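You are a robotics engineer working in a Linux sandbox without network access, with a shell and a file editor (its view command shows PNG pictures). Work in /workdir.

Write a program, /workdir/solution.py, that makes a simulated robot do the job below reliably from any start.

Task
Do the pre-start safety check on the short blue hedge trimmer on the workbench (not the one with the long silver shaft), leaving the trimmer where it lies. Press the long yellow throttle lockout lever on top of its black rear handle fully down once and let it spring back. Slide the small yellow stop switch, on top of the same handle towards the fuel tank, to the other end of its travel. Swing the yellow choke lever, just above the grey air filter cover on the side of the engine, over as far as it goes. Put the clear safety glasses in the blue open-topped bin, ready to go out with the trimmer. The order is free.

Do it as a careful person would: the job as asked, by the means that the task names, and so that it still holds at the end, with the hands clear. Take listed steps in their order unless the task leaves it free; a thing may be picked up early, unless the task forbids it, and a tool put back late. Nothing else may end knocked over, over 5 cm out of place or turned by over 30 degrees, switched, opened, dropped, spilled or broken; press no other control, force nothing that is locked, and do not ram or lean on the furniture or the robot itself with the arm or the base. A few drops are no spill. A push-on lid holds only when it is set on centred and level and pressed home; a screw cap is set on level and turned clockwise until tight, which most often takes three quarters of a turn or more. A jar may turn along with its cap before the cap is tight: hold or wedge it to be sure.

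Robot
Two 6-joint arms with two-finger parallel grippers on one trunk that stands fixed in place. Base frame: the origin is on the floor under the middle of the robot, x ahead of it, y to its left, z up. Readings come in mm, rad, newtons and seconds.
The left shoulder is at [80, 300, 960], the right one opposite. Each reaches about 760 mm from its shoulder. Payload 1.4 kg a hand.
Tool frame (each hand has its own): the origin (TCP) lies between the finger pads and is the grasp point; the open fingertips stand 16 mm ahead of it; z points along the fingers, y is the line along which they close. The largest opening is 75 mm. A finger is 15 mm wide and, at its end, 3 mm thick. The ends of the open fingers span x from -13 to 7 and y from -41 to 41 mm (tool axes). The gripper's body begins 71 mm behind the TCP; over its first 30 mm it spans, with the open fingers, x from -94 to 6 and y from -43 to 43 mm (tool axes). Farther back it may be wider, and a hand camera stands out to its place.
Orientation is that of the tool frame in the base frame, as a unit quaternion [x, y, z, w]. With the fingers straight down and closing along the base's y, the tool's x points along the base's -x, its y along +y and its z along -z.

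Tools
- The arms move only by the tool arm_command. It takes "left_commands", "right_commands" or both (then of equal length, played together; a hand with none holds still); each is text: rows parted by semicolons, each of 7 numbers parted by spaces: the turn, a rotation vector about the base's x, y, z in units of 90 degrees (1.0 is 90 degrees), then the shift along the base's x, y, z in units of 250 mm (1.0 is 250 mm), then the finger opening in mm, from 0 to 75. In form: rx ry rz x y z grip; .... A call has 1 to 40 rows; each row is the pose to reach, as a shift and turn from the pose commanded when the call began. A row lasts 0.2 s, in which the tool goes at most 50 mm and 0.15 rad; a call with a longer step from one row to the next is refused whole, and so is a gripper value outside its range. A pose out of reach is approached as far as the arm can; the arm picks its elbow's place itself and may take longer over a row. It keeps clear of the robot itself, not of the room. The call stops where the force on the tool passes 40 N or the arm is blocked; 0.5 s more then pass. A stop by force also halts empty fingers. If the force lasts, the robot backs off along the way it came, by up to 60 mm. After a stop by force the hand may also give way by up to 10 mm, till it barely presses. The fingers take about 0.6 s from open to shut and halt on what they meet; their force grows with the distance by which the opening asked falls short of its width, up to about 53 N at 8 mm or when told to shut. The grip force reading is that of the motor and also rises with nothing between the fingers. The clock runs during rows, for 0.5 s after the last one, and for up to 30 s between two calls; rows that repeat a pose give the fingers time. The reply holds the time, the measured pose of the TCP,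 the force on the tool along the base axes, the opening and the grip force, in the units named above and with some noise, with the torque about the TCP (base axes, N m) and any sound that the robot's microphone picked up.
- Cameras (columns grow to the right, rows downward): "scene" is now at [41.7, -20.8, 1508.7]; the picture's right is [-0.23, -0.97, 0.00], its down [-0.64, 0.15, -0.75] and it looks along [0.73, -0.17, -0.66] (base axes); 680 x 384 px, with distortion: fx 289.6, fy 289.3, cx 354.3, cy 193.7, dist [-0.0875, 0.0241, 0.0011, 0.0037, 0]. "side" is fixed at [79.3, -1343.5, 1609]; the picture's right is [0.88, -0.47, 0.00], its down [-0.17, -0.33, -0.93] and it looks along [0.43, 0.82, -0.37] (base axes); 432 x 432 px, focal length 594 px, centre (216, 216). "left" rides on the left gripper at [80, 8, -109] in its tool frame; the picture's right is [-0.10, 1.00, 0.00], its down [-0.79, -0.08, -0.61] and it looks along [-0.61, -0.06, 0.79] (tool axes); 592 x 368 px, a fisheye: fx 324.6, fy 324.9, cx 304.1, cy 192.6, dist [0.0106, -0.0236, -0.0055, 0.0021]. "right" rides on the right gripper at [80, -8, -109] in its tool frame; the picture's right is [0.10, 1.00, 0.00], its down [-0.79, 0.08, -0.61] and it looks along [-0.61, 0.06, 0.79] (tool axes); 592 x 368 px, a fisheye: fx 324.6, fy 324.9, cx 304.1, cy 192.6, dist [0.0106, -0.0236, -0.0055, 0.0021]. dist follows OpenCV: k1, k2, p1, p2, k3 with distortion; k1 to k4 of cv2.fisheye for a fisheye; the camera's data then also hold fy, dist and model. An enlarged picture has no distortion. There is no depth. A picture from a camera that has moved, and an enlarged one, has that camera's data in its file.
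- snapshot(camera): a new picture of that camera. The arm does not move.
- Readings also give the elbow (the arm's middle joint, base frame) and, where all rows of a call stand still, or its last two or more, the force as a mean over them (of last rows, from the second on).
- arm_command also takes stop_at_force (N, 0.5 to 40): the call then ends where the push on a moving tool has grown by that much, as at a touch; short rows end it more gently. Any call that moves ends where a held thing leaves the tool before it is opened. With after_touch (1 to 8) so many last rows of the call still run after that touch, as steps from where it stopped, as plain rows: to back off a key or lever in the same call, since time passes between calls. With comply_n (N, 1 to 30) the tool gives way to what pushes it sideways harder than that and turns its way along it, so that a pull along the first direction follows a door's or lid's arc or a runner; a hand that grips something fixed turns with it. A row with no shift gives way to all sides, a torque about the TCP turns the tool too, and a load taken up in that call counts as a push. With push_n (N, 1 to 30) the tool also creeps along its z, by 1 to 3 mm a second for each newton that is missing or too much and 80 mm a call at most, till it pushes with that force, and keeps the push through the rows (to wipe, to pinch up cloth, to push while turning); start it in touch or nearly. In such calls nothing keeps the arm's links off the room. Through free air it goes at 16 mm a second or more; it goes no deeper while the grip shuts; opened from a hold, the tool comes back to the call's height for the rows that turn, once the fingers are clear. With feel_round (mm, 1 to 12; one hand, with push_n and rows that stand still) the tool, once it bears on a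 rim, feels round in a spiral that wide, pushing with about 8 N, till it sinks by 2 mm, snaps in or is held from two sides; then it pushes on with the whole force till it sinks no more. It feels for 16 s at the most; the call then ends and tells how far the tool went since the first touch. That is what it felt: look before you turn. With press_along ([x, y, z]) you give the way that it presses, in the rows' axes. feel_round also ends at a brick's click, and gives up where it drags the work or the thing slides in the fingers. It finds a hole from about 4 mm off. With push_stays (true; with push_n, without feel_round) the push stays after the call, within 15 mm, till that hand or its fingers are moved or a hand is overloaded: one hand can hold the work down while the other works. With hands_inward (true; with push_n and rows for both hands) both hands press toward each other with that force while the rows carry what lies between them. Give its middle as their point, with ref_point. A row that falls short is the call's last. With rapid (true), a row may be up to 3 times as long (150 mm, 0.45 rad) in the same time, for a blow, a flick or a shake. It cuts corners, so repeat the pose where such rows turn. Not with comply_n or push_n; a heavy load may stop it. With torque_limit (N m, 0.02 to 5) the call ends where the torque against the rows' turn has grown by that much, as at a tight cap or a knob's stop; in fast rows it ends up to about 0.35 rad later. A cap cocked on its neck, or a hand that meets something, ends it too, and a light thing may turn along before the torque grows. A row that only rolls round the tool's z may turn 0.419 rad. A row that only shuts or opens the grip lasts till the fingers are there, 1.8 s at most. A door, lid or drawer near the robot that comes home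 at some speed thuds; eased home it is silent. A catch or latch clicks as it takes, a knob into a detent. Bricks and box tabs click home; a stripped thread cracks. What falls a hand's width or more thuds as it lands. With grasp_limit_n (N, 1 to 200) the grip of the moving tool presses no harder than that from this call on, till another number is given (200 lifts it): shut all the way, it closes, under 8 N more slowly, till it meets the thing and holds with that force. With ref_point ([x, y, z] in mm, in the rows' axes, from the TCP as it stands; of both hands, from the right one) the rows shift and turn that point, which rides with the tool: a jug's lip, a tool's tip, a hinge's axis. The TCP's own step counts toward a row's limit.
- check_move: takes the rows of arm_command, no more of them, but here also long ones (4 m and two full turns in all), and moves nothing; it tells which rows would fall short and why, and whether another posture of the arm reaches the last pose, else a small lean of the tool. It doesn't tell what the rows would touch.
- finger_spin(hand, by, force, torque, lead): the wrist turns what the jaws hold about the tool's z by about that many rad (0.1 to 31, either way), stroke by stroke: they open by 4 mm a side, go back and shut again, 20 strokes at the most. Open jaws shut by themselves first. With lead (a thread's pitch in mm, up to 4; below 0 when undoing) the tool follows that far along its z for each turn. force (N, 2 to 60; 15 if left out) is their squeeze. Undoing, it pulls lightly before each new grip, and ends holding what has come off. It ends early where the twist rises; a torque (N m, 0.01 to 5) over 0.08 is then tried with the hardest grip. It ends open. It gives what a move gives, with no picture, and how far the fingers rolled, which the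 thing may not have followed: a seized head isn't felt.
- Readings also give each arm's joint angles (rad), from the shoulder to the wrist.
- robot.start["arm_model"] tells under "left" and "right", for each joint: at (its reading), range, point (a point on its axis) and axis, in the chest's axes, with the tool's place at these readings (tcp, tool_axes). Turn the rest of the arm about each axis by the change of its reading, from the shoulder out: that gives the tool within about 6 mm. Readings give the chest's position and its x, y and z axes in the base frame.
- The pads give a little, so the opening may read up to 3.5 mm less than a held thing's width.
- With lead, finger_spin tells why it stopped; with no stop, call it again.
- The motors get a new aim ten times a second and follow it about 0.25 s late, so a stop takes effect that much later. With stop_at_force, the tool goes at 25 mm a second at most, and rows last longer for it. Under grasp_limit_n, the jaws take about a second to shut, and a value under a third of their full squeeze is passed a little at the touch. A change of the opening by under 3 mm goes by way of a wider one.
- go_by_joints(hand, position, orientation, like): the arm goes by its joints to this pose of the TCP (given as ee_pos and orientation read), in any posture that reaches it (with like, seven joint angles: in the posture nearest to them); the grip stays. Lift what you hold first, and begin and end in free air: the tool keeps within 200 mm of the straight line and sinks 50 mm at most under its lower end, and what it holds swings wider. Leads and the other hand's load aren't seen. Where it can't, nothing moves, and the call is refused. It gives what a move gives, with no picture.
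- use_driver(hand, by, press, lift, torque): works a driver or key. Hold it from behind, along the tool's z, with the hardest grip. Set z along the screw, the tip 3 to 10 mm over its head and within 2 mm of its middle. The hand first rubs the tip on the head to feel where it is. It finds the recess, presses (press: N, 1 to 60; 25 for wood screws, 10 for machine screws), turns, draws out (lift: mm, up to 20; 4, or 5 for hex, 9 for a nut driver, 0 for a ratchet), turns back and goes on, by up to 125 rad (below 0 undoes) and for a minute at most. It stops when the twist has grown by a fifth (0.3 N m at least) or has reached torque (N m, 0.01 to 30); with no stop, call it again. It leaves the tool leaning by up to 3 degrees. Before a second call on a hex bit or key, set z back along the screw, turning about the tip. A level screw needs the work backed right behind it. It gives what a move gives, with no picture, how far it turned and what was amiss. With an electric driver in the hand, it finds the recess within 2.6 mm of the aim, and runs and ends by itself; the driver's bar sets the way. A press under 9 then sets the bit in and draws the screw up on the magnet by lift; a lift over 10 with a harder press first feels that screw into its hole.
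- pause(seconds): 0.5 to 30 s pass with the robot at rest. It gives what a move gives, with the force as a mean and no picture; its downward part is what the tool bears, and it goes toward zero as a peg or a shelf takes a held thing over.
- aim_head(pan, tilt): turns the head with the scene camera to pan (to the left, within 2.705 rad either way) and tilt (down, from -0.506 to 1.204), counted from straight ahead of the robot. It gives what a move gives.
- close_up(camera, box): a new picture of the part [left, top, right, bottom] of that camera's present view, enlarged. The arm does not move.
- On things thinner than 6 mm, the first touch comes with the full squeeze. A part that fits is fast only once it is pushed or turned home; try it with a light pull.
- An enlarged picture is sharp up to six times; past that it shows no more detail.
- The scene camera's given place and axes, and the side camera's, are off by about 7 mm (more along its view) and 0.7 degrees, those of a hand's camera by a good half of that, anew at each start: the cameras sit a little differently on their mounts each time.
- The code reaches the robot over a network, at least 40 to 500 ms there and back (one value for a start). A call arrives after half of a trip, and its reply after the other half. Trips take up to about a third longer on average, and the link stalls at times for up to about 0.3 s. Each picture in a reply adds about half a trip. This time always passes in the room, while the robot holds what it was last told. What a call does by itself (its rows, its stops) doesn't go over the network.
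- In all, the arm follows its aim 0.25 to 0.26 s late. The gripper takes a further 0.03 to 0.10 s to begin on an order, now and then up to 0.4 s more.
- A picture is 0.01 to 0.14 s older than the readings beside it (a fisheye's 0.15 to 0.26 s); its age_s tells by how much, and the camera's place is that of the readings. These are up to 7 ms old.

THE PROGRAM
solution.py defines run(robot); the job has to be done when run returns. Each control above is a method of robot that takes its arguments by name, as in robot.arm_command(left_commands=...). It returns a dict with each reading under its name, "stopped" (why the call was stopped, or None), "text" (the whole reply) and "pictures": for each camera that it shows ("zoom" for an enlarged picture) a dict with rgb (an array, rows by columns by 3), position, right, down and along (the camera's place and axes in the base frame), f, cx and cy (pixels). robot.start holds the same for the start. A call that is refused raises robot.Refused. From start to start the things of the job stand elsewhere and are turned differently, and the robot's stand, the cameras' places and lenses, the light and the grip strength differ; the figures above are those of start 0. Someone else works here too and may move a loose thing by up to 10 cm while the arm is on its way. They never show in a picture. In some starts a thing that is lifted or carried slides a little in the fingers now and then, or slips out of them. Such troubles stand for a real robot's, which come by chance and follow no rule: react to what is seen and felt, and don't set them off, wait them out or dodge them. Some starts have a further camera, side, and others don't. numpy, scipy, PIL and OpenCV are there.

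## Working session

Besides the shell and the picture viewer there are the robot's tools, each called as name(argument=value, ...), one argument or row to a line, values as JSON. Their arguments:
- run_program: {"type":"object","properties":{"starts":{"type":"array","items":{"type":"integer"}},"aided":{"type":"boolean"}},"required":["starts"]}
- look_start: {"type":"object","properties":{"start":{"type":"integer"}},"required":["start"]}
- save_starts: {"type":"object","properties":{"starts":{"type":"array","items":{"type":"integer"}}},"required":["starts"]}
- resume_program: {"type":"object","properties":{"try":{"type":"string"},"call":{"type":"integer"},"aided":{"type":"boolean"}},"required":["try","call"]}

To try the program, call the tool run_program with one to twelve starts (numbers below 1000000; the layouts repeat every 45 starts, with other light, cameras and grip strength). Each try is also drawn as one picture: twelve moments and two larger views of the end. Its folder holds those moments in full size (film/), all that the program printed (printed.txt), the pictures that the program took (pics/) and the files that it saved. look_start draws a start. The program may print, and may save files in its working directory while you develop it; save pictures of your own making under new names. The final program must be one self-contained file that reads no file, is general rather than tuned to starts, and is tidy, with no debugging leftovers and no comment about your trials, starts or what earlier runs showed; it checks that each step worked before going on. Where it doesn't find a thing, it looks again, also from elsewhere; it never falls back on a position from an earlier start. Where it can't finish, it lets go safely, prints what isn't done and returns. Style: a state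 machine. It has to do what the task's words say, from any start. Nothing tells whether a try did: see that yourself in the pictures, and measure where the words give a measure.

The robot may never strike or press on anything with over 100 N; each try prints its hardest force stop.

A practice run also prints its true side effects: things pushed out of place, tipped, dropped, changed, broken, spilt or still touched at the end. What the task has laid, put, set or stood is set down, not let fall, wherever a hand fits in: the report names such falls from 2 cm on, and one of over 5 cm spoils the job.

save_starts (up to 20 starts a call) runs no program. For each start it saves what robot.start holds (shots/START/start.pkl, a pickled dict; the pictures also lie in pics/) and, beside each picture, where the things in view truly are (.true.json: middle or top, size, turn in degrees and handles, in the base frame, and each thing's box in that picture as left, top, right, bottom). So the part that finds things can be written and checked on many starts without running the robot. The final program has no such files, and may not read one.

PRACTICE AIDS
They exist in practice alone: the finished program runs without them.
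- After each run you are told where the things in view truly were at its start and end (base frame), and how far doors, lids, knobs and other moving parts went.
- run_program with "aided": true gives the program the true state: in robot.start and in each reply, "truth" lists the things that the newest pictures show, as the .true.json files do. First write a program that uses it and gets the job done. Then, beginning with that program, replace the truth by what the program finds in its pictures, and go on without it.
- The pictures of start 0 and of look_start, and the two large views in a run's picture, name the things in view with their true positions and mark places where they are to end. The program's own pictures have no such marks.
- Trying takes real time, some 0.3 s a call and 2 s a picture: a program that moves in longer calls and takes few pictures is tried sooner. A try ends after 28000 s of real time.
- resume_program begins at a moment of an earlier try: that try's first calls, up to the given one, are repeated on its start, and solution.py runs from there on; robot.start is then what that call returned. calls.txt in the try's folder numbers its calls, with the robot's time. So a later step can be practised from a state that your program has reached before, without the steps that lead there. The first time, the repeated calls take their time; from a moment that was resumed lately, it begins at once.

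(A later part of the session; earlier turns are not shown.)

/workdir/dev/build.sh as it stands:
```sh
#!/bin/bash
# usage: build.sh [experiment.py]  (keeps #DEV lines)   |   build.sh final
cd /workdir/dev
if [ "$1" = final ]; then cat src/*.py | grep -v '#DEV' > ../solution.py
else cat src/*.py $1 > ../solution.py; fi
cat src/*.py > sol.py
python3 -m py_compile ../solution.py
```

```bash
cd /workdir/dev; cat src/25_things.py src/30_arm.py
```

```text
# ---------------------------------------------------------------- the glasses
#
# Their frame: origin on the bench under the middle of the folded glasses, x along them, y towards
# the temples.

def curve(count, *knots):
    """Points along a smooth curve through the knots, each followed by its tangent."""
    spline, along = CubicSpline(np.linspace(0, 1, len(knots)), knots), np.linspace(0.02, 0.98, count)
    return np.c_[spline(along), unit(spline(along, 1))]


def mirrored(*knots):
    return np.vstack([vec(*knots[:0:-1]) * [-1, 1, 1], knots])


def lens_foot(x):
    return np.interp(np.abs(x), [0, 15, 35, 55, 68], [20, 2, 0, 6, 20])


BROW = curve(27, *mirrored([0, -18.9, 41.8], [26.6, -16.1, 41.9], [49, -5.4, 42], [68, 11.9, 42.1]))
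NOSE = curve(7, *mirrored([0, -16.4, 26.1], [5.4, -16.2, 23.1], [10, -15.9, 13.3], [12.1, -15.5, 7]))
TEMPLES = np.vstack([curve(8, [-66, 28.7, 34.1], [-22, 30.6, 33.4]), curve(7, [62, 21.9, 33.9], [22, 23.2, 33.1])])
TEMPLE_ENDS = np.vstack([curve(12, [-19, 30.7, 33], [2, 30.8, 29.5], [24, 31.3, 20], [41, 32.2, 6.1]),
                         curve(12, [19, 23.2, 33], [-2, 24.5, 29.5], [-24, 25.7, 20.3], [-41, 25.8, 6.8])])
WHITE_PARTS = np.vstack([BROW, NOSE, TEMPLES])
GLASSES_LINES = np.vstack([WHITE_PARTS, TEMPLE_ENDS])[:, :3]
LENS_FOOT = np.c_[BROW[::2, :2], lens_foot(BROW[::2, 0])]
HINGES = vec([-72, -67.3, 7, 19.5, 23, 41], [67.3, 72, 7, 19.5, 23, 41])
BEHIND_LENS = np.vstack([TEMPLES[:, :3], TEMPLE_ENDS[:, :3], grid_of([-70, 70], [13, 19], [24, 32, 39]),
                         [[68, 22, 34], [-70, 28, 34]]])
GLASSES = np.vstack([BROW[::2, :3], LENS_FOOT, BEHIND_LENS[::2]])
GLASSES_MIDDLE = vec(0, 3, 25)
RESTS = (0, 90, -90, 180)    # turns about their length: upright, on the lens, on the temples, upside down


def resting(rest, place):
    """The pose in which the glasses lie on the bench that way, with their middle over the place."""
    axes = turn("x", rest)
    return Pose(axes, [*(place - axes @ GLASSES_MIDDLE)[:2], BENCH_Z - (GLASSES @ axes[2]).min()])


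def ridges(view, scale):
    """How much each pixel looks like a thin white line and like a thin black one."""
    disc = cv2.getStructuringElement(cv2.MORPH_ELLIPSE, (2 * int(5 * scale + 1) + 1,) * 2)
    white = cv2.morphologyEx(np.log(view.rgb.min(-1) + 10), cv2.MORPH_TOPHAT, disc)
    black = cv2.morphologyEx(np.log(view.rgb.max(-1) + 10), cv2.MORPH_BLACKHAT, disc)
    return 8 * blur(white, scale), 3 * blur(black, 1.3 * scale)


def glasses_marks(images, softness):
    white, black = (blur(cv2.dilate(ramp(image, 1, 3.5), np.ones((int(2 * softness) | 1,) * 2)), softness / 2)
                    for image in images)
    white, black = (image - blur(image, 5 * softness) for image in (white, black))
    return [(white, BROW[1::3, :3]), (white, TEMPLES[::2, :3]), (black, TEMPLE_ENDS[1::2, :3])]


def glasses_features(view, pose):
    """The white lines, black lines and hinge outlines that should show: points, and directions across them."""
    features = [(parts[:, :3], across(view, pose, parts[:, :3], parts[:, 3:])) for parts in (WHITE_PARTS, TEMPLE_ENDS)]
    for hinge in HINGES:
        corners = grid_of(*hinge.reshape(3, 2))
        if view.pixels_per_mm(pose(corners[0])) > 1.8:
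            features.append(outline(view, pose, corners, 3))
    eye = pose.local(view.eye)
    showing = [~behind_boxes(eye, points + 7 * unit(eye - points), HINGES) for points, _ in features]
    return [(points[shown], normals[shown]) for (points, normals), shown in zip(features, showing)]


def fit_glasses(view, images, pose, pivot, slack):
    """As refine, for the glasses; returns the pose and the share of their features that is seen."""
    ratings = [functools.partial(sample, image) for image in images] + [view.white_edges] * 2

    def cues(view, pose, reach):
        return np.vstack([line_cues(view, pose, *feature, rating, reach, weight=1)
                          for feature, rating in zip(glasses_features(view, pose), ratings)])

    pose, agreeing = refine(view, pose, cues, (7, 4, 2.5, 2), pivot, slack)
    return pose, share_seen(view, pose, np.vstack([points for points, _ in glasses_features(view, pose)]), agreeing, 45)


# ---------------------------------------------------------------- the bin
#
# Its frame: origin on the bench under its middle, y away from its low end.

def bin_edges(x, front, back, top, low, corner):
    """Points along the bin's outer edges: place, tangent and the radius of the rounding there."""
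    a, b, c = x - corner, front + corner, back - corner
    edges = [([-a, back, z], [a, back, z], 0) for z in (0, top)] + [([-a, front, z], [a, front, z], 0) for z in (0, low)]
    for side in (-1, 1):
        edges += [([side * x, b, z], [side * x, c, z], 0) for z in (0, top)]
        edges += [([side * a, y, 0], [side * a, y, top], corner) for y in (b, c)]
    return vec(*[[*point, *unit(np.subtract(end, start)), radius] for start, end, radius in edges
                 for point in np.linspace(start, end, 12)[1:-1]])


BIN_EDGES = bin_edges(73.6, -117, 117, 123.8, 64.5, 6)
BIN_FLOOR = 3.0
BIN_WALLS = vec([-74, -70, -117, 117, 0, 124], [70, 74, -117, 117, 0, 124], [-74, 74, 113, 117, 0, 124],
                [-74, 74, -117, -113, 0, 65], [-74, -63, -117, -113, 0, 124], [63, 74, -117, -113, 0, 124],
                [-74, 74, 106, 117, 98, 118])
BIN_BOXES = np.vstack([BIN_WALLS, [-74, 74, -117, 117, 0, BIN_FLOOR]])
BIN_BLOCK = vec([-75, 75, -118, 118, 0, 125])
BIN_LABEL = vec([-53, 53, -119, -117, 29, 54])
BIN_MIDDLE = vec(0, 0, 62)
BIN_INSIDE = grid_of(span(50, 25), span(90, 30), [25])


def bin_overlap(view, middle, radius):
    """A function that rates poses of the bin by how well it would cover the blue seen round `middle`."""
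    points = grid_of(span(radius, 10), span(radius, 10), [0]) @ view.facing(middle)
    points = middle + points[(norm(points) < radius) & view.shows(view.project(middle + points))]
    blue, cool = (sample(image(view.rgb), view.project(points)) for image in (blueness, coolness))

    def rate(pose):
        eye, ends = pose.local(view.eye), pose.local(view.eye + 4 * (points - view.eye))
        covered = behind_boxes(eye, ends, BIN_BOXES) & ~(behind_boxes(eye, ends, BIN_LABEL) & (eye[1] < BIN_LABEL[0, 2]))
        return blue[covered].sum() / (blue.sum() + (1 - cool[covered]).sum() + 1)
    return rate


def bin_outline(view, pose):
    """The points of the bin's edges that show against the room, and their outward directions there."""
    eye, (points, tangents, radii) = pose.local(view.eye), np.split(BIN_EDGES, [3, 6], 1)
    aside = unit(np.cross(tangents, points - eye))
    left, right = (behind_boxes(eye, eye + 4 * (points + side * aside * (radii + 6) - eye), BIN_BOXES)
                   for side in (-1, 1))
    outward = aside * np.where(left, 1, -1)[:, None]
    return (points + outward * radii)[left != right], outward[left != right]


def bin_cues(view, pose, reach):
    points, outward = bin_outline(view, pose)
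    normals = unit(view.project(pose(points + outward)) - view.project(pose(points)))
    return line_cues(view, pose, points, normals, view.bin_edges, reach, weight=1)


# ---------------------------------------------------------------- arms
#
# A posture is six joint angles in degrees: swing, shoulder, elbow, wrist pitch, wrist yaw, roll.

LIMITS = vec([-145, 145], [-60, 115], [22, 172], [-85, 85], [-85, 85], [-115, 115])
SHOULDER, UPPER_ARM, FOREARM, WRIST_LINK = vec(20, 0, 0), vec(0, 0, 264), vec(-60, 0, 245), vec(0, 0, 74)
WRIST = vec(-44, 0, -166.3)    # where the last two joints meet, in the tool frame
TIP = vec(6, 0, 16)            # the lower corner of the shut fingertips, in the tool frame
PAD = vec(-5, 0, -6)           # between the middles of the pads
HAND_CAMERA = vec(80, 0, -109)
PLAY = vec(0.13, 0.4, 0.32, 0.32, 0.24, 0.2)    # how far each joint trails its aim through friction
FOLDED, TUCKED, RAISED = (-17, 83, 79, 0, 0), (-38, 142, 0, 0, 0), (-17, 83, -5, 0, 0)


def at_tip(axes, tip):
    return Pose(axes, tip - axes @ TIP)


def hand_spheres(gap):
    """The hand as spheres [x, y, z, radius] in the tool frame."""
    finger = [(13, [1], 3), (0, [3, -9], 3), (-15, [1, -12, -24], 5),
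              (-35, [-4, -25, -45], 10), (-58, [-8, -35, -60, -80], 15)]
    spheres = [[x, side * (gap / 2 + half), z, half]
               for z, xs, half in finger for x in xs for side in (-1, 1)]
    spheres += [[x, y, -86, 20] for x in (-78, -44, -10) for y in (-32, 0, 32)]
    spheres += [[-44, 0, z, 36] for z in (-120, -145, -166)]
    spheres += [[80, 0, -112, 26], [45, 0, -118, 14], [15, 0, -118, 14]]
    return np.array(spheres, float)


def outside_fingers(points, gap):
    """How far points in the tool frame lie outside the wedge that two fingers and their gap make up."""
    x, y, back = points[..., 0], np.abs(points[..., 1]), TIP[2] - points[..., 2]
    edge = np.interp(back, [0, 16, 31, 51, 74], [-5, -13, -29, -55, -95])
    return np.max([-back, x - 7, (edge - x) / 1.25, y - gap / 2 - 2.5 - back / 4], 0)


def between(a, b, share):
    return Pose(rotation(rotvec_of(b.R @ a.R.T) * share) @ a.R, a.p + (b.p - a.p) * share)


def rows_needed(a, b, step, twist=0.115):
    return max(norm(b.p - a.p) / step, norm(rotvec_of(b.R @ a.R.T)) / min(twist, step / 150))


def rows_through(start, goals, *limits):
    """Poses on the straight way through the goals, no farther apart than the limits allow."""
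    poses = []
    for a, b in zip([start, *goals], goals):
        count = max(1, int(np.ceil(rows_needed(a, b, *limits))))
        poses += [between(a, b, (i + 1) / count) for i in range(count)]
    return poses


class Arm:
    """One arm with its gripper and camera; poses are given as the readings give them."""

    def __init__(self, robot, side):
        self.robot, self.side = robot, side
        outward = 1 if side == "left" else -1
        self.base = robot.start["chest position"] + vec(60, 300 * outward, 0)
        self.rests = [(70 * outward, *FOLDED), (-30 * outward, *TUCKED), (105 * outward, *FOLDED)]
        self.camera_shift = None
        self.lead = np.zeros(6)
        self.read(robot.start)
        self.grip = float(np.clip(self.gap, 0, 75))
        self.aim, self.trail = self.pose, []    # the pose as commanded, and earlier ones to go back by
        self.first_view = self.pose, View(robot.start["pictures"][side])
        mask_hand(self.first_view[1], self.pose, 20)

    def forward(self, q):
        """The tool's pose in this posture, and the places of the elbow and the two wrist joints."""
        q = np.moveaxis(q, -1, 0)
        plane = turn("z", q[0])
        pitches = plane @ turn("y", np.cumsum(q[1:4], 0))
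        links = [axes @ link for axes, link in zip(pitches, (UPPER_ARM, FOREARM, WRIST_LINK))]
        joints = self.base + plane @ SHOULDER + np.cumsum(links, 0)
        axes = pitches[-1] @ turn("x", q[4]) @ turn("z", q[5])
        return Pose(axes, joints[-1] - axes @ WRIST), joints

    def posture_at(self, pose):
        """The posture that puts the tool there, whatever the joints' limits; NaN if much too far."""
        wrist = pose(WRIST) - self.base
        back = turn("z", -bearing(wrist))
        axes = back @ pose.R
        pitch = (bearing(axes[..., ::-2, 2]) + 60) % 360 - 60
        yaw, roll = -np.degrees(np.arcsin(np.clip(axes[..., 1, 2], -1, 1))), bearing(axes[..., 1, 1::-1])
        end = apply(back, wrist) - SHOULDER - turn("y", pitch) @ WRIST_LINK
        a, b, c = norm(UPPER_ARM), norm(FOREARM), norm(end)
        cosine = (c * c - a * a - b * b) / (2 * a * b)
        bend = np.arccos(np.where(cosine < 1.1, np.clip(cosine, -1, 1), np.nan))
        shoulder = bearing(end[..., ::-2]) - np.degrees(np.arctan2(b * np.sin(bend), a + b * np.cos(bend)))
        elbow = np.degrees(bend) - bearing(FOREARM[::-2])
        return np.stack([bearing(wrist), shoulder, elbow, pitch - shoulder - elbow, yaw, roll], -1)

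    def ease(self, pose):
        """How many degrees the tightest joint has to spare there; below zero if out of reach."""
        q = self.posture_at(pose)
        return np.nan_to_num(np.minimum(q - LIMITS[:, 0], LIMITS[:, 1] - q).min(-1), nan=-90)

    def raised(self, pose, height):
        """The pose after the shoulder alone has lifted the fingertips by about `height` mm."""
        angle = np.degrees(height / norm((pose(TIP) - self.base)[..., :2]))
        return self.forward(self.posture_at(pose) - angle[..., None] * np.eye(6)[1])[0]

    def pointing_at(self, point):
        """The pose that brings the fingertips nearest to the point by the wrist alone."""
        q, wrist = self.posture_at(self.pose), np.eye(6)[3:5]
        slope = np.stack([self.forward(q + e)[0](TIP) - self.pose(TIP) for e in wrist], 1)
        return self.forward(q + np.linalg.lstsq(slope, point - self.pose(TIP), rcond=None)[0] @ wrist)[0]

    def spheres(self, pose, gap):
        """The hand and forearm as centres in the base frame and radii."""
        hand = hand_spheres(gap)
        elbow, end, wrist = self.forward(self.posture_at(pose))[1]
        forearm = np.stack([*np.linspace(wrist, end, 3), *np.linspace(end, elbow, 6)[1:]], -2)
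        return np.concatenate([pose(hand[:, :3]), forearm], -2), np.r_[hand[:, 3], np.full(8, 38)]

    def can_see(self, points):
        """Which points in the tool frame the hand's camera shows, past the nearly shut fingers."""
        pose, view = self.first_view
        return view.shows(view.project(pose(points)))

    def read(self, reply):
        own = {key[len(self.side) + 1:]: value for key, value in reply.items()
               if key.startswith(self.side + "_")}
        self.pose = Pose(Rotation.from_quat(own["orientation"]).as_matrix(), own["ee_pos"])
        self.force = np.array(own["wrist_force"], float)  #DEV
        self.gap = own["finger_gap"]

    def lead_on(self, poses):
        """The poses with each joint led a little in the way that it turns, to make up for friction."""
        aims, first, q = [], self.lead, self.posture_at(self.pose)
        for pose in poses:
            q, before = self.posture_at(pose), q
            if np.isfinite(q - before).all():
                play = PLAY + vec(0, 0.6, 0, 0, 0, 0) * max(0, np.sin(np.radians(q[1])))
                self.lead = np.clip(self.lead + 3 * (q - before), -play, play)
                pose = self.forward(q + self.lead - first)[0]
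            aims.append(pose)
        return aims

    def play(self, poses, grip=None, **options):
        """Runs the poses as rows."""
        self.grip = self.grip if grip is None else grip
        origin, poses = self.pose, rows_through(self.pose, self.lead_on(poses), 49, 0.145)
        for first in range(0, len(poses), 40):
            part = poses[first:first + 40]
            rows = [np.r_[rotvec_of(pose.R @ origin.R.T) / (np.pi / 2), (pose.p - origin.p) / 250,
                          self.grip] for pose in part]
            text = "; ".join(" ".join(f"{value:.5f}" for value in row) for row in rows)
            reply = self.robot.arm_command(**{self.side + "_commands": text}, **options)
            self.read(reply)
            self.reply = reply  #DEV
            if "out of reach" in reply["text"] or reply["stopped"]: note("  !!", reply["stopped"], [l for l in reply["text"].split("\n") if "out of reach" in l])  #DEV
            if "sound" in reply["text"].lower(): note("  ~~", [l for l in reply["text"].split("\n") if "sound" in l.lower()])  #DEV
            if reply["stopped"]:
                self.aim = self.pose
                raise Trouble(f"the {self.side} arm was stopped: {reply['stopped']}")
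            self.aim = Pose(part[-1].R @ origin.R.T @ self.aim.R, self.aim.p + part[-1].p - origin.p)
            origin = part[-1]

    def move(self, *goals, step=35, hold=0, **options):
        """Straight through the goals, at most `step` mm a row."""
        if not all(np.isfinite(goal.p).all() for goal in goals):
            raise Trouble(f"the place is out of the {self.side} arm's reach")
        self.play(rows_through(self.pose, goals + goals[-1:] * hold, step), **options)

    def set_fingers(self, grip, force=200):
        self.move(self.pose, grip=grip, hold=3, grasp_limit_n=force)

    def mark(self):
        """Notes this pose as a step on the way out of a tight place."""
        if not self.trail:
            self.aim = self.pose
        self.trail.append(self.aim)

    def steer(self, *goals, step=12):
        """As move, after a mark: any push that has built up since then is taken off on the way."""
        self.pose = self.aim
        self.move(*goals, step=step)

    def retrace(self):
        """Goes back through the noted poses."""
        if self.trail:
            way, self.trail = self.trail[::-1], []
            self.steer(*way)

    def path(self, *postures):
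        """The tool's poses on the way through the postures, evenly by the joints."""
        q = [self.posture_at(self.pose)]
        for goal in np.array(postures, float):
            coarse = self.forward(np.linspace(q[-1], goal, 9))[0]
            count = 8 * max(rows_needed(coarse[i], coarse[i + 1], 38) for i in range(8))
            q += list(np.linspace(q[-1], goal, int(np.ceil(count - 1e-3)) + 1)[1:])
        return self.forward(np.array(q[1:] or q))[0]

    def mask(self, view):
        """Marks blind what the hand and the forearm may hide in another camera's picture."""
        centres, radii = self.spheres(self.pose, self.gap)
        for pixel, size in zip(view.project(centres), (radii + 22) * view.pixels_per_mm(centres)):
            cv2.circle(view.blind, pixel.astype(int).tolist(), int(size), 1, -1)

    def look(self):
        """A picture from the hand's camera, with the part that the hand covers marked blind."""
        reply = self.robot.snapshot(camera=self.side)
        LAST["truth"] = reply.get("truth", [])  #DEV
        view = View(reply["pictures"][self.side])
        view.eye = view.eye + self.pose.R @ self.camera_shift
        mask_hand(view, self.pose, self.gap)
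        return view


def mask_hand(view, tool, gap):
    finger = vec([7, 0, 16], [-5, 0, 16], [7, 3, 16], [7, 11, -15], [7, 0, -50], [7, 30, -50],
                 [-75, 0, -50], [-75, 30, -50])
    parts = [(finger + [0, gap / 2, 0]) * [1, side, 1] for side in (-1, 1)]
    parts.append(box_corners([-44, 0, -80], [50, 24 + gap / 2, 10]))
    for corners in parts:
        hull = cv2.convexHull(view.project(tool(corners)).round().astype(np.int32))
        cv2.fillConvexPoly(view.blind, hull, 1)
        cv2.polylines(view.blind, [hull], True, 1, 8)


def camera_shift(view, tool, gap):
    """How far the hand's camera sits off its given place, judged by the two open fingertips."""
    shade, rows, sides = np.log(view.rgb[..., 1] + 10), [], []
    size = int(9 * view.pixels_per_mm(tool.p))
    for side in (-1, 1):
        underside = (vec([6, 0, 16], [6, 2, 16], [7, 10, -20], [7, 0, -20]) + [0, gap / 2, 0]) * [1, side, 1]
        corners = view.project(tool(underside))
        apex = corners[:2].mean(0)
        pattern = np.full((2 * size + 1, 2 * size + 1), 255, np.uint8)
        cv2.fillConvexPoly(pattern, (16 * (corners - apex + size)).astype(np.int32), 0, cv2.LINE_AA, 4)
        around = span(2.2 * size, 1)
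        patch = cv2.getRectSubPix(shade, (len(around), len(around)), apex.tolist())
        scores = cv2.matchTemplate(patch, pattern.astype(np.float32), cv2.TM_CCOEFF_NORMED)
        peak = peak_of(scores)
        if peak is None or scores.max() < 0.6:
            return None
        ray = view.rays(apex + peak - (len(scores) - 1) / 2)[0] @ tool.R
        rows.append(np.eye(3) - np.outer(ray, ray))
        sides.append(rows[-1] @ (underside[:2].mean(0) - tool.local(view.eye)))
    return np.linalg.lstsq(np.vstack(rows), np.concatenate(sides), rcond=None)[0]


class Head:
    def __init__(self, robot):
        self.robot = robot
        self.view = View(robot.start["pictures"]["scene"])

    def face(self, point):
        """Turns to the point and returns the whole view."""
        direction = unit(point - self.view.eye)
        self.robot.aim_head(pan=float(np.radians(bearing(direction))), tilt=min(1.2, float(np.arcsin(-direction[2]))))
        self.view = View(self.robot.snapshot(camera="scene")["pictures"]["scene"])
        return self.view

    def zoom(self, point, width):
        """An enlarged picture, about `width` mm wide, round the point."""
        size = self.view.size
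        if not self.view.shows(self.view.project(point), size[1] / 4):
            self.face(point)
        half = size * min(0.49, width * self.view.pixels_per_mm(point) / size[0] / 2)
        middle = np.clip(self.view.project(point), half, size - half)
        box = np.r_[middle - half, middle + half].astype(int).tolist()
        reply = self.robot.close_up(camera="scene", box=box)
        LAST["truth"] = reply.get("truth", [])  #DEV
        return View(reply["pictures"]["zoom"])
```

```bash
cd /workdir/dev; cat src/35_find.py src/39_controls.py src/90_dev.py; cat nt.sh sm.py pl1.py
```

```text
# ---------------------------------------------------------------- finding and following things
#
# `search` finds a thing anew in a picture and has the head check it closely; `track` follows it in
# a picture from a hand. Both tell whether they recognised it.

def grounded(view, pose, points):
    """The pose moved along the line of sight till the lowest of its points is on the bench."""
    ray = pose(points.mean(0)) - view.eye
    return pose.shifted(ray * (BENCH_Z - pose(points)[:, 2].min()) / ray[2])


class Trimmer:
    name, boxes = "trimmer", TRIMMER_BOXES

    def __init__(self):
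        self.pose = None
        self.states = {"switch": 0.0, "choke": 0.0}

    @staticmethod
    def guess(view):
        places = grid_of(span(1000, 12), span(1000, 12), [BENCH_Z])
        places = places[(norm(places[:, :2]) < 1000) & (places[:, 0] > 200) & view.shows(view.project(places))]
        return search_bench(view, trimmer_marks(view, 2), Pose(np.eye(3), np.zeros(3)), places, span(60, 10), 12)[0]

    def search(self, view, head):
        before, self.pose = self.pose, self.guess(view)
        close = head.zoom(self.pose([0, 0, 100]), 600)
        if not self.track(close, vec(0, 0, 100), 16, unsure=("switch", "choke")):
            self.pose = before
            return False
        self.states.update({name: self.state_of(close, name) for name in ("switch", "choke")})
        self.pose = grounded(close, self.pose, np.zeros((1, 3)))
        return True

    def track(self, view, target, reach=0, unsure=()):
        cues = trimmer_cues({name: state for name, state in self.states.items() if name not in unsure})
        pivot = self.pose(target)
        fits = [refine(view, self.pose, cues, reaches, pivot, slack)
                for reaches, slack in (((3, 2, 2), (2, 0.7)), ((7, 4, 2, 2), (4, 1.5)))]
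        if reach:
            marks = trimmer_marks(view, 3 * view.pixels_per_mm(pivot))
            for depth in span(reach, 15):
                shifts = grid_of(span(reach, 4), span(reach, 4), [depth]) @ view.axes
                guess = best_match(view, marks, self.pose, shifts)[0]
                fits.append(refine(view, guess, cues, (8, 5, 3, 2), pivot, (15, 4 if reach > 20 else 1.5)))
        pose, agreeing = max(fits, key=lambda fit: fit[1][:, 6].sum())
        found = agreeing[:, 6].sum() > max(20, 0.55 * cues(view, pose, 4)[:, 6].sum())
        log(self, view, pose, f"{agreeing[:, 6].sum():.0f}/{cues(view, pose, 4)[:, 6].sum():.0f}", found, target=target, reach=reach, unsure=unsure)  #DEV
        if found:
            self.pose = pose
        return found

    def state_of(self, view, name):
        """The share of its travel at which the control covers the yellow in the picture best."""
        covered = functools.partial(self.covered, view, yellowness(view.rgb) - 0.2, name)
        note(f"   {name} {max(np.linspace(0, 1.2, 49), key=covered):.2f}", " ".join(f"{covered(s):.0f}" for s in np.linspace(0, 1.2, 7)))  #DEV
        return max(np.linspace(0, 1, 41), key=covered)

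    def lever_is_up(self, view):
        note("  lever area", round(self.covered(view, yellowness(view.rgb), "lever", 0)))  #DEV
        return self.covered(view, yellowness(view.rgb), "lever", 0) > 65

    def covered(self, view, image, name, state):
        """The sum of the image over the part's silhouette, in square mm."""
        corners = self.pose(part_corners(name, state))
        mask = view.silhouette(corners, PARTS[name][1]) * (1 - view.blind)
        return (mask * image).sum() / view.pixels_per_mm(corners[0]) ** 2


class Bin:
    name, boxes = "bin", BIN_BOXES

    def __init__(self):
        self.pose = None

    @staticmethod
    def fit(view, pose, reach, yaws):
        """Tries the bin round the pose and fits the likeliest placements. Returns the best one, how
        well it covers the blue and the share of its outline that is seen."""
        rate = bin_overlap(view, pose(BIN_MIDDLE), 190 + reach)
        guesses = [pose.turned(turn("z", yaw), pose.p).shifted(shift) for yaw in yaws
                   for shift in grid_of(span(reach, 20), span(reach, 20), [0])]
        fits = []
        for guess in [pose, *sorted(guesses, key=rate)[-5:]]:
            for reaches, slack in (((25, 14, 7), (15, 3)), ((10, 5, 3), (8, 1.5))):
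                guess, agreeing = refine(view, guess, bin_cues, reaches, guess(BIN_MIDDLE), slack)
            fits.append((guess, rate(guess), share_seen(view, guess, bin_outline(view, guess)[0], agreeing)))
        return max(fits, key=lambda fit: fit[1] + 0.2 * fit[2] - 0.1 * np.tanh(norm(fit[0].p - pose.p) / 50))

    def search(self, view, head):
        """Takes a close look at each large blue patch within reach."""
        _, _, stats, middles = cv2.connectedComponentsWithStats((blueness(view.rgb) > 0.5).astype(np.uint8))
        for area, middle in sorted(zip(stats[1:, cv2.CC_STAT_AREA], middles[1:]), key=lambda patch: -patch[0]):
            place = view.on_level(middle, BENCH_Z + BIN_MIDDLE[2])[0]
            if area > 9000 * view.pixels_per_mm(place) ** 2 and norm(place[:2]) < 1200:
                close = head.zoom(place, 560)
                pose, overlap, share = self.fit(close, Pose(np.eye(3), place - BIN_MIDDLE), 60, range(0, 360, 12))
                log(self, close, pose, f"{overlap:.2f}/{share:.2f}", overlap > 0.7 and share > 0.55)  #DEV
                if overlap > 0.7 and share > 0.55:
                    self.pose = grounded(close, pose, np.zeros((1, 3)))
                    return True
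        return False

    def track(self, view, reach):
        pose, overlap, share = self.fit(view, self.pose, reach, span(reach / 4, 12))
        found = overlap > 0.7 and share > (0.6 if reach > 20 else 0.45)
        log(self, view, pose, f"{overlap:.2f}/{share:.2f}", found, reach=reach)  #DEV
        if found:
            self.pose = pose
        return found

    def holds(self, point):
        return box_distance(self.pose.local(point), BIN_BLOCK) < 0

    def floor_seen(self, eye):
        """How much of the space just over the floor can be seen from there."""
        return 1 - behind_boxes(self.pose.local(eye), BIN_INSIDE, BIN_WALLS).mean()

    def shows_contents(self, view):
        """Whether something pale lies inside, against the blue of the walls and the floor."""
        pixels = grid_of(*(np.arange(0, size, 2.0) for size in view.size))
        eye, rays = self.pose.local(view.eye), view.rays(pixels) @ self.pose.R
        inside = (behind_boxes(eye, eye + 900 * rays, vec([-62, 62, -105, 100, 0, 50]))
                  & ~behind_boxes(eye, eye + 900 * rays, BIN_LABEL + [-6, 6, -4, 0, -6, 6]))
        pale = inside & view.shows(pixels) & (sample(blueness(view.rgb), pixels) < 0.3)
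        note("  pale", round(4 * pale.sum() / view.pixels_per_mm(self.pose.p) ** 2), round(self.floor_seen(view.eye), 2))  #DEV
        return 4 * pale.sum() > 150 * view.pixels_per_mm(self.pose.p) ** 2


class Glasses:
    name, boxes = "glasses", vec([-73, 73, -21, 34, 0, 44])

    def __init__(self):
        self.pose = None

    @staticmethod
    def fit(view, guesses, shifts, yaws, slack):
        """Searches round each guess and fits the likeliest; returns the best pose and the share that agrees."""
        scale = np.median([view.pixels_per_mm(guess(GLASSES_MIDDLE)) for guess in guesses])
        images = ridges(view, scale)
        soft, sharp, fits = glasses_marks(images, 4 * scale), glasses_marks(images, 1.5 * scale), []
        matches = [best_match(view, soft, guess, shifts, yaws) for guess in guesses]
        for pose, _ in sorted(matches, key=lambda match: -match[1])[:8]:
            nudges = grid_of(span(7, 1.4), span(7, 1.4), [0]) @ view.facing(pose.p)
            pose = best_match(view, sharp, pose, nudges, span(6, 2))[0]
            fits.append(fit_glasses(view, images, pose, pose(GLASSES_MIDDLE), slack))
        return max(fits, key=lambda fit: fit[1])

    def search(self, view, head):
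        places = grid_of(span(1100, 90), span(1100, 90), [BENCH_Z])
        places = places[(norm(places[:, :2]) < 1100) & view.shows(view.project(places + GLASSES_MIDDLE), -30)]
        for rest in RESTS:
            pose, share = self.fit(view, [resting(rest, place) for place in places],
                                   grid_of(span(45, 6), span(45, 6), [0]), range(0, 360, 8), (8, 2))
            log(self, view, pose, f"{share:.2f} rest {rest}", share > 0.5)  #DEV
            if share > 0.5 and self.confirm(head, pose(GLASSES_MIDDLE)):
                return True
        return False

    def confirm(self, head, place):
        """Takes a close look at the place, for the glasses lying in any way."""
        view = head.zoom(place, 300)
        pose, share = self.fit(view, [resting(rest, place).turned(turn("z", yaw), place) for rest in RESTS
                                      for yaw in range(0, 360, 30)],
                               grid_of(span(36, 4), span(36, 4), [0]), span(12, 6), (8, 3))
        log(self, view, pose, f"{share:.2f} up {pose.R[2].round(2)}", share > 0.6)  #DEV
        if share > 0.6:
            self.pose = grounded(view, pose, GLASSES)
        return share > 0.6

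    def track(self, view, target, reach=0):
        """Fits them where they are expected, searches within the reach, and tries starts all round if that is poor."""
        images, axes = ridges(view, view.pixels_per_mm(self.pose.p)), view.facing(self.pose(GLASSES_MIDDLE))
        fits = [fit_glasses(view, images, self.pose, self.pose(target), (4, 2))]
        if reach:
            fits.append(self.fit(view, [self.pose.shifted(depth * axes[2]) for depth in span(reach, 10)],
                                 grid_of(span(reach, 3), span(reach, 3), [0]) @ axes, span(8, 4), (10, 4)))
        if max(share for _, share in fits) < 0.75:
            fits += [fit_glasses(view, images, self.pose.shifted(shift), self.pose(target), (4, 1.5))
                     for shift in grid_of(span(14, 7), span(14, 7), [0]) @ axes]
        pose, share = max(fits, key=lambda fit: fit[1])
        log(self, view, pose, f"{share:.2f}", share > 0.55, target=target, reach=reach)  #DEV
        if share > 0.55:
            self.pose = pose
        return share > 0.55

    def track_held(self, view, tool):
        """Follows the glasses in the fingers; the farther they seem to have slid or swung, the plainer it must be."""
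        def trust(fit):
            return fit[1] - min(0.25, 0.012 * norm(fit[0](GLASSES) - self.pose(GLASSES)).max())

        swung = [self.pose.turned(rotation(np.radians(angle) * tool.R[:, 1]), tool.p) for angle in span(70, 7)]
        slid = grid_of(span(18, 3), span(3, 3), span(18, 3)) @ tool.R.T
        near = fit_glasses(view, ridges(view, view.pixels_per_mm(self.pose.p)), self.pose, tool.p, (4, 2))
        best = max(near, self.fit(view, swung, slid, (0,), (8, 6)), key=trust)
        log(self, view, best[0], f"held {best[1]:.2f}/{trust(best):.2f}", trust(best) > 0.52)  #DEV
        if trust(best) > 0.52:
            self.pose = best[0]


# ---------------------------------------------------------------- the ways to the controls
#
# A route lists poses of the hand in the trimmer's frame, each with the tolerance to which it is to
# be met; the first one is in free air. `skew` turns the hand away from square for an easier reach.

LEVER_GAP, SWITCH_GAP, CHOKE_GAP = 62, 42, 75
RIGHT_TIP, CHOKE_HEIGHT = TIP - [0, CHOKE_GAP / 2, 0], 144
HANDLE_GAP = 34    # with the fingers shut on the handle and the lever down


def lever_route(skew):
    """The open fingers go over and under the handle, behind the trigger, to squeeze the lever down."""
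    up = vec(0, 0.326, 0.946)
    axes = rotation(np.radians(skew) * up) @ tool_axes(0, 0, 71)
    end = Pose(axes, vec(3, 151, 133.3) - 21.5 * up).backed(16)
    return [(end.backed(70), None), (end.backed(30), vec(3, 2, 2)), (end, vec(2, 2, 2))]


def switch_route(skew):
    """One finger comes down behind the switch and one before the handle's end, to draw the two together."""
    axes = tool_axes(skew, 12, 15)
    over = at_tip(axes, vec(3, 72, 152))
    return [(over.shifted(turn("z", skew) @ [-63, 0, 8]), None), (over, vec(2, 2, 2)),
            (at_tip(axes, vec(3, 71.5, 139)), vec(2, 2, 1.5))]


def choke_route(skew):
    """The right finger alone slips in between the lever's end and the plug lead."""
    axes = tool_axes(skew + 3, 15)
    steps = [([-135, -144, 172], None), ([-97, -146, 154], vec(6, 3, 3)),
             ([-82, -147.3, 146.5], vec(3.5, 1, 1.5)), ([-65.5, -147.6, CHOKE_HEIGHT], vec(2, 2, 1.5))]
    return [(Pose(axes, tip - axes @ RIGHT_TIP), tolerance) for tip, tolerance in steps]


ROUTES = {"lever": (lever_route, (0, -8, 8, -16, 16)), "switch": (switch_route, (0, -8, 8, -16, 16)),
          "choke": (choke_route, (0, -6, 8, 16))}
import pickle  #DEV
LOG = []; LAST = {}; ARM = [None]  #DEV
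def note(*a):  #DEV
    if __name__ == "sol": print(*a)  #DEV
    else:  #DEV
        with open("notes.txt", "a") as f: print(*a, file=f)  #DEV
def TRUE():  #DEV
    return {t["name"].split()[-2]: t.get("now") for t in LAST.get("truth", []) if t["name"].split()[-2] in ("lockout", "stop", "choke", "throttle")}  #DEV
def describe(arm, room, G, B, hand, load, rel):  #DEV
    pts = rel(load(GLASSES)); lean = np.degrees(norm(rotvec_of((hand @ load).R)))  #DEV
    return f"x={hand.p[0]:.0f} dip={np.degrees(np.arccos(abs(load.R[2, 0]))):.0f} fwd={load(GLASSES_MIDDLE)[0]:.0f} lean={lean:.0f} q={G and arm.posture_at(G @ hand).round().astype(int).tolist()} -> fall={rel(load(GLASSES_MIDDLE))[2] - 28:.0f} low={pts[:, 2].min() - 3:.0f} tilt={np.degrees(np.arccos((rel @ load).R[2, 2])):.0f} roll={elevation(rel.R[:, 1]):.0f} clear={clearance(room, *arm.spheres(B @ rel, 26)):.0f} q={arm.posture_at(B @ rel).round().astype(int).tolist()}"  #DEV
def log(thing, view, pose, text, found, **more):  #DEV
    arm = ARM[0] if view.fisheye else None; extra = ""  #DEV
    if arm and thing.pose is not None:  #DEV
        d = thing.pose.inverse() @ pose; tip = pose.local(arm.pose(TIP))  #DEV
        extra = f"j={norm(d(tip) - tip):.0f}/{np.degrees(norm(rotvec_of(d.R))):.0f} tip={tip.round().astype(int)} gap={arm.gap:.0f}"  #DEV
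    else: extra = f"{pose.p.round().astype(int)} {pose.yaw:.0f}"  #DEV
    note(f" L{len(LOG)} {thing.name[0]} {text}{'' if found else ' LOST'} {extra}", *(TRUE().values() if thing.name == 'trimmer' else ()))  #DEV
    LOG.append(dict(name=thing.name, view={k: (cv2.imencode('.png', v.astype(np.uint8))[1] if k in ('rgb', 'blind') else v) for k, v in view.__dict__.items() if 'edges' not in k}, pose=(pose.R, pose.p), prior=thing.pose and (thing.pose.R, thing.pose.p), tool=arm and (arm.pose.R, arm.pose.p), gap=arm and arm.gap, states=dict(getattr(thing, 'states', {})), truth=LAST.get("truth"), found=found, **more))  #DEV
    if __name__ != "sol":  #DEV
        with open(f"log{(len(LOG) - 1) // 40}.pkl", "ab") as f: pickle.dump(LOG[-1], f)  #DEV
    LOG[-1] = None  #DEV
def GLASSES_TRUE(): return [(t["centre"], t.get("yaw"), t.get("tilt"), t.get("foot_top_z")) for t in LAST["truth"] if t["name"] in ("safety glasses", "parts bin")]  #DEV
#!/bin/bash
for d in /workdir/runs/$1; do echo "== $d"; sed '/TASK lever/q' $d/notes.txt | grep -v 'travel\|switch\|choke\| t [0-9]\|^ L[0-9]* b .*\] [-0-9]*$\|  load\|^shift\| rest \| up \[' | sed 's/ q=None//; s/\.0\([],]\)/\1/g; s/, (\[[5-8].*$//; s/ gap=[0-9]*//; s/  */ /g; s/^replan \([0-9]*\).*fall=\([-0-9]*\).*/re \1 f\2/; s/ fwd=[-0-9]*//; s/, / /g' | cut -c1-150 | head -${2:-60} | tr '\n' '|'; echo; done
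import sys,glob,re
for d in sorted(glob.glob(f'/workdir/runs/{sys.argv[1]}_*')):
    try: N=open(d+'/notes.txt').read().split('\n')
    except: print(d,'no notes'); continue
    print('==',d.split('/')[-1],open(d+'/calls.txt').read().split('\n')[-2][:14])
    out=[]
    for l in N:
        l=re.sub(r'\s+',' ',l).strip().replace('. ',' ').replace('.]',']').replace('.0,',',').replace('.0]',']')
        if l.startswith('plan'): out.append(re.sub(r' q=\[[^]]*\]','',l[l.index('x='):]))
        elif re.match(r'TROUBLE|~~|!!|pale',l) or 'LOST' in l: out.append(l[:90])
        elif l.startswith('TASK') and not l.endswith(' 1'): out.append(l)
        elif l.startswith('gap'): out.append(' '.join(l.split()[:2]))
        elif re.match(r'(switch|choke) \d',l): out.append(l[0]+l.split()[1])
        elif re.match(r'(switch|choke|lever) [lr]',l): out.append(l[0].upper()+l.split()[1][0]+l.split()[2])
    print(' | '.join(out))
from pl0 import tr,Rb,tp,time,sys
from sol import *
import os
rest=int(os.environ.get('REST',0))
for a in sys.argv[1:] or map(str,range(45)):
    s,*g=map(int,a.split(','))
    t0=time.time(); T=tr.truth(s); r=Rb(); r.start=tr.start(s); o,R,yaw=tr.frame(T); P=Pose(R,o); G=tp(T['safety glasses']); B=tp(T['parts bin'])
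    if g: G=Pose(turn('z',g[2]),[*g[:2],920])
    G=resting(rest,G.p).turned(G.R,G.p); arms=[Arm(r,'right'),Arm(r,'left')]; room=[BENCH,(P,TRIMMER_BOXES),(B,BIN_BOXES)]
    print(a,end=' ')
    try: Transfer(arms,room,G,B,free_spots(bench_edge(View(r.start['pictures']['scene']),P),room,G))
    except Trouble as e: print(e)
    if sys.argv[1:]: print(round(time.time()-t0,1))
```

```bash
cd /workdir/dev; ./build.sh; tail -5 ../solution.py | cut -c1-120
```

```text
    LOG.append(dict(name=thing.name, view={k: (cv2.imencode('.png', v.astype(np.uint8))[1] if k in ('rgb', 'blind') else
    if __name__ != "sol":  #DEV
        with open(f"log{(len(LOG) - 1) // 40}.pkl", "ab") as f: pickle.dump(LOG[-1], f)  #DEV
    LOG[-1] = None  #DEV
def GLASSES_TRUE(): return [(t["centre"], t.get("yaw"), t.get("tilt"), t.get("foot_top_z")) for t in LAST["truth"] if t[
```

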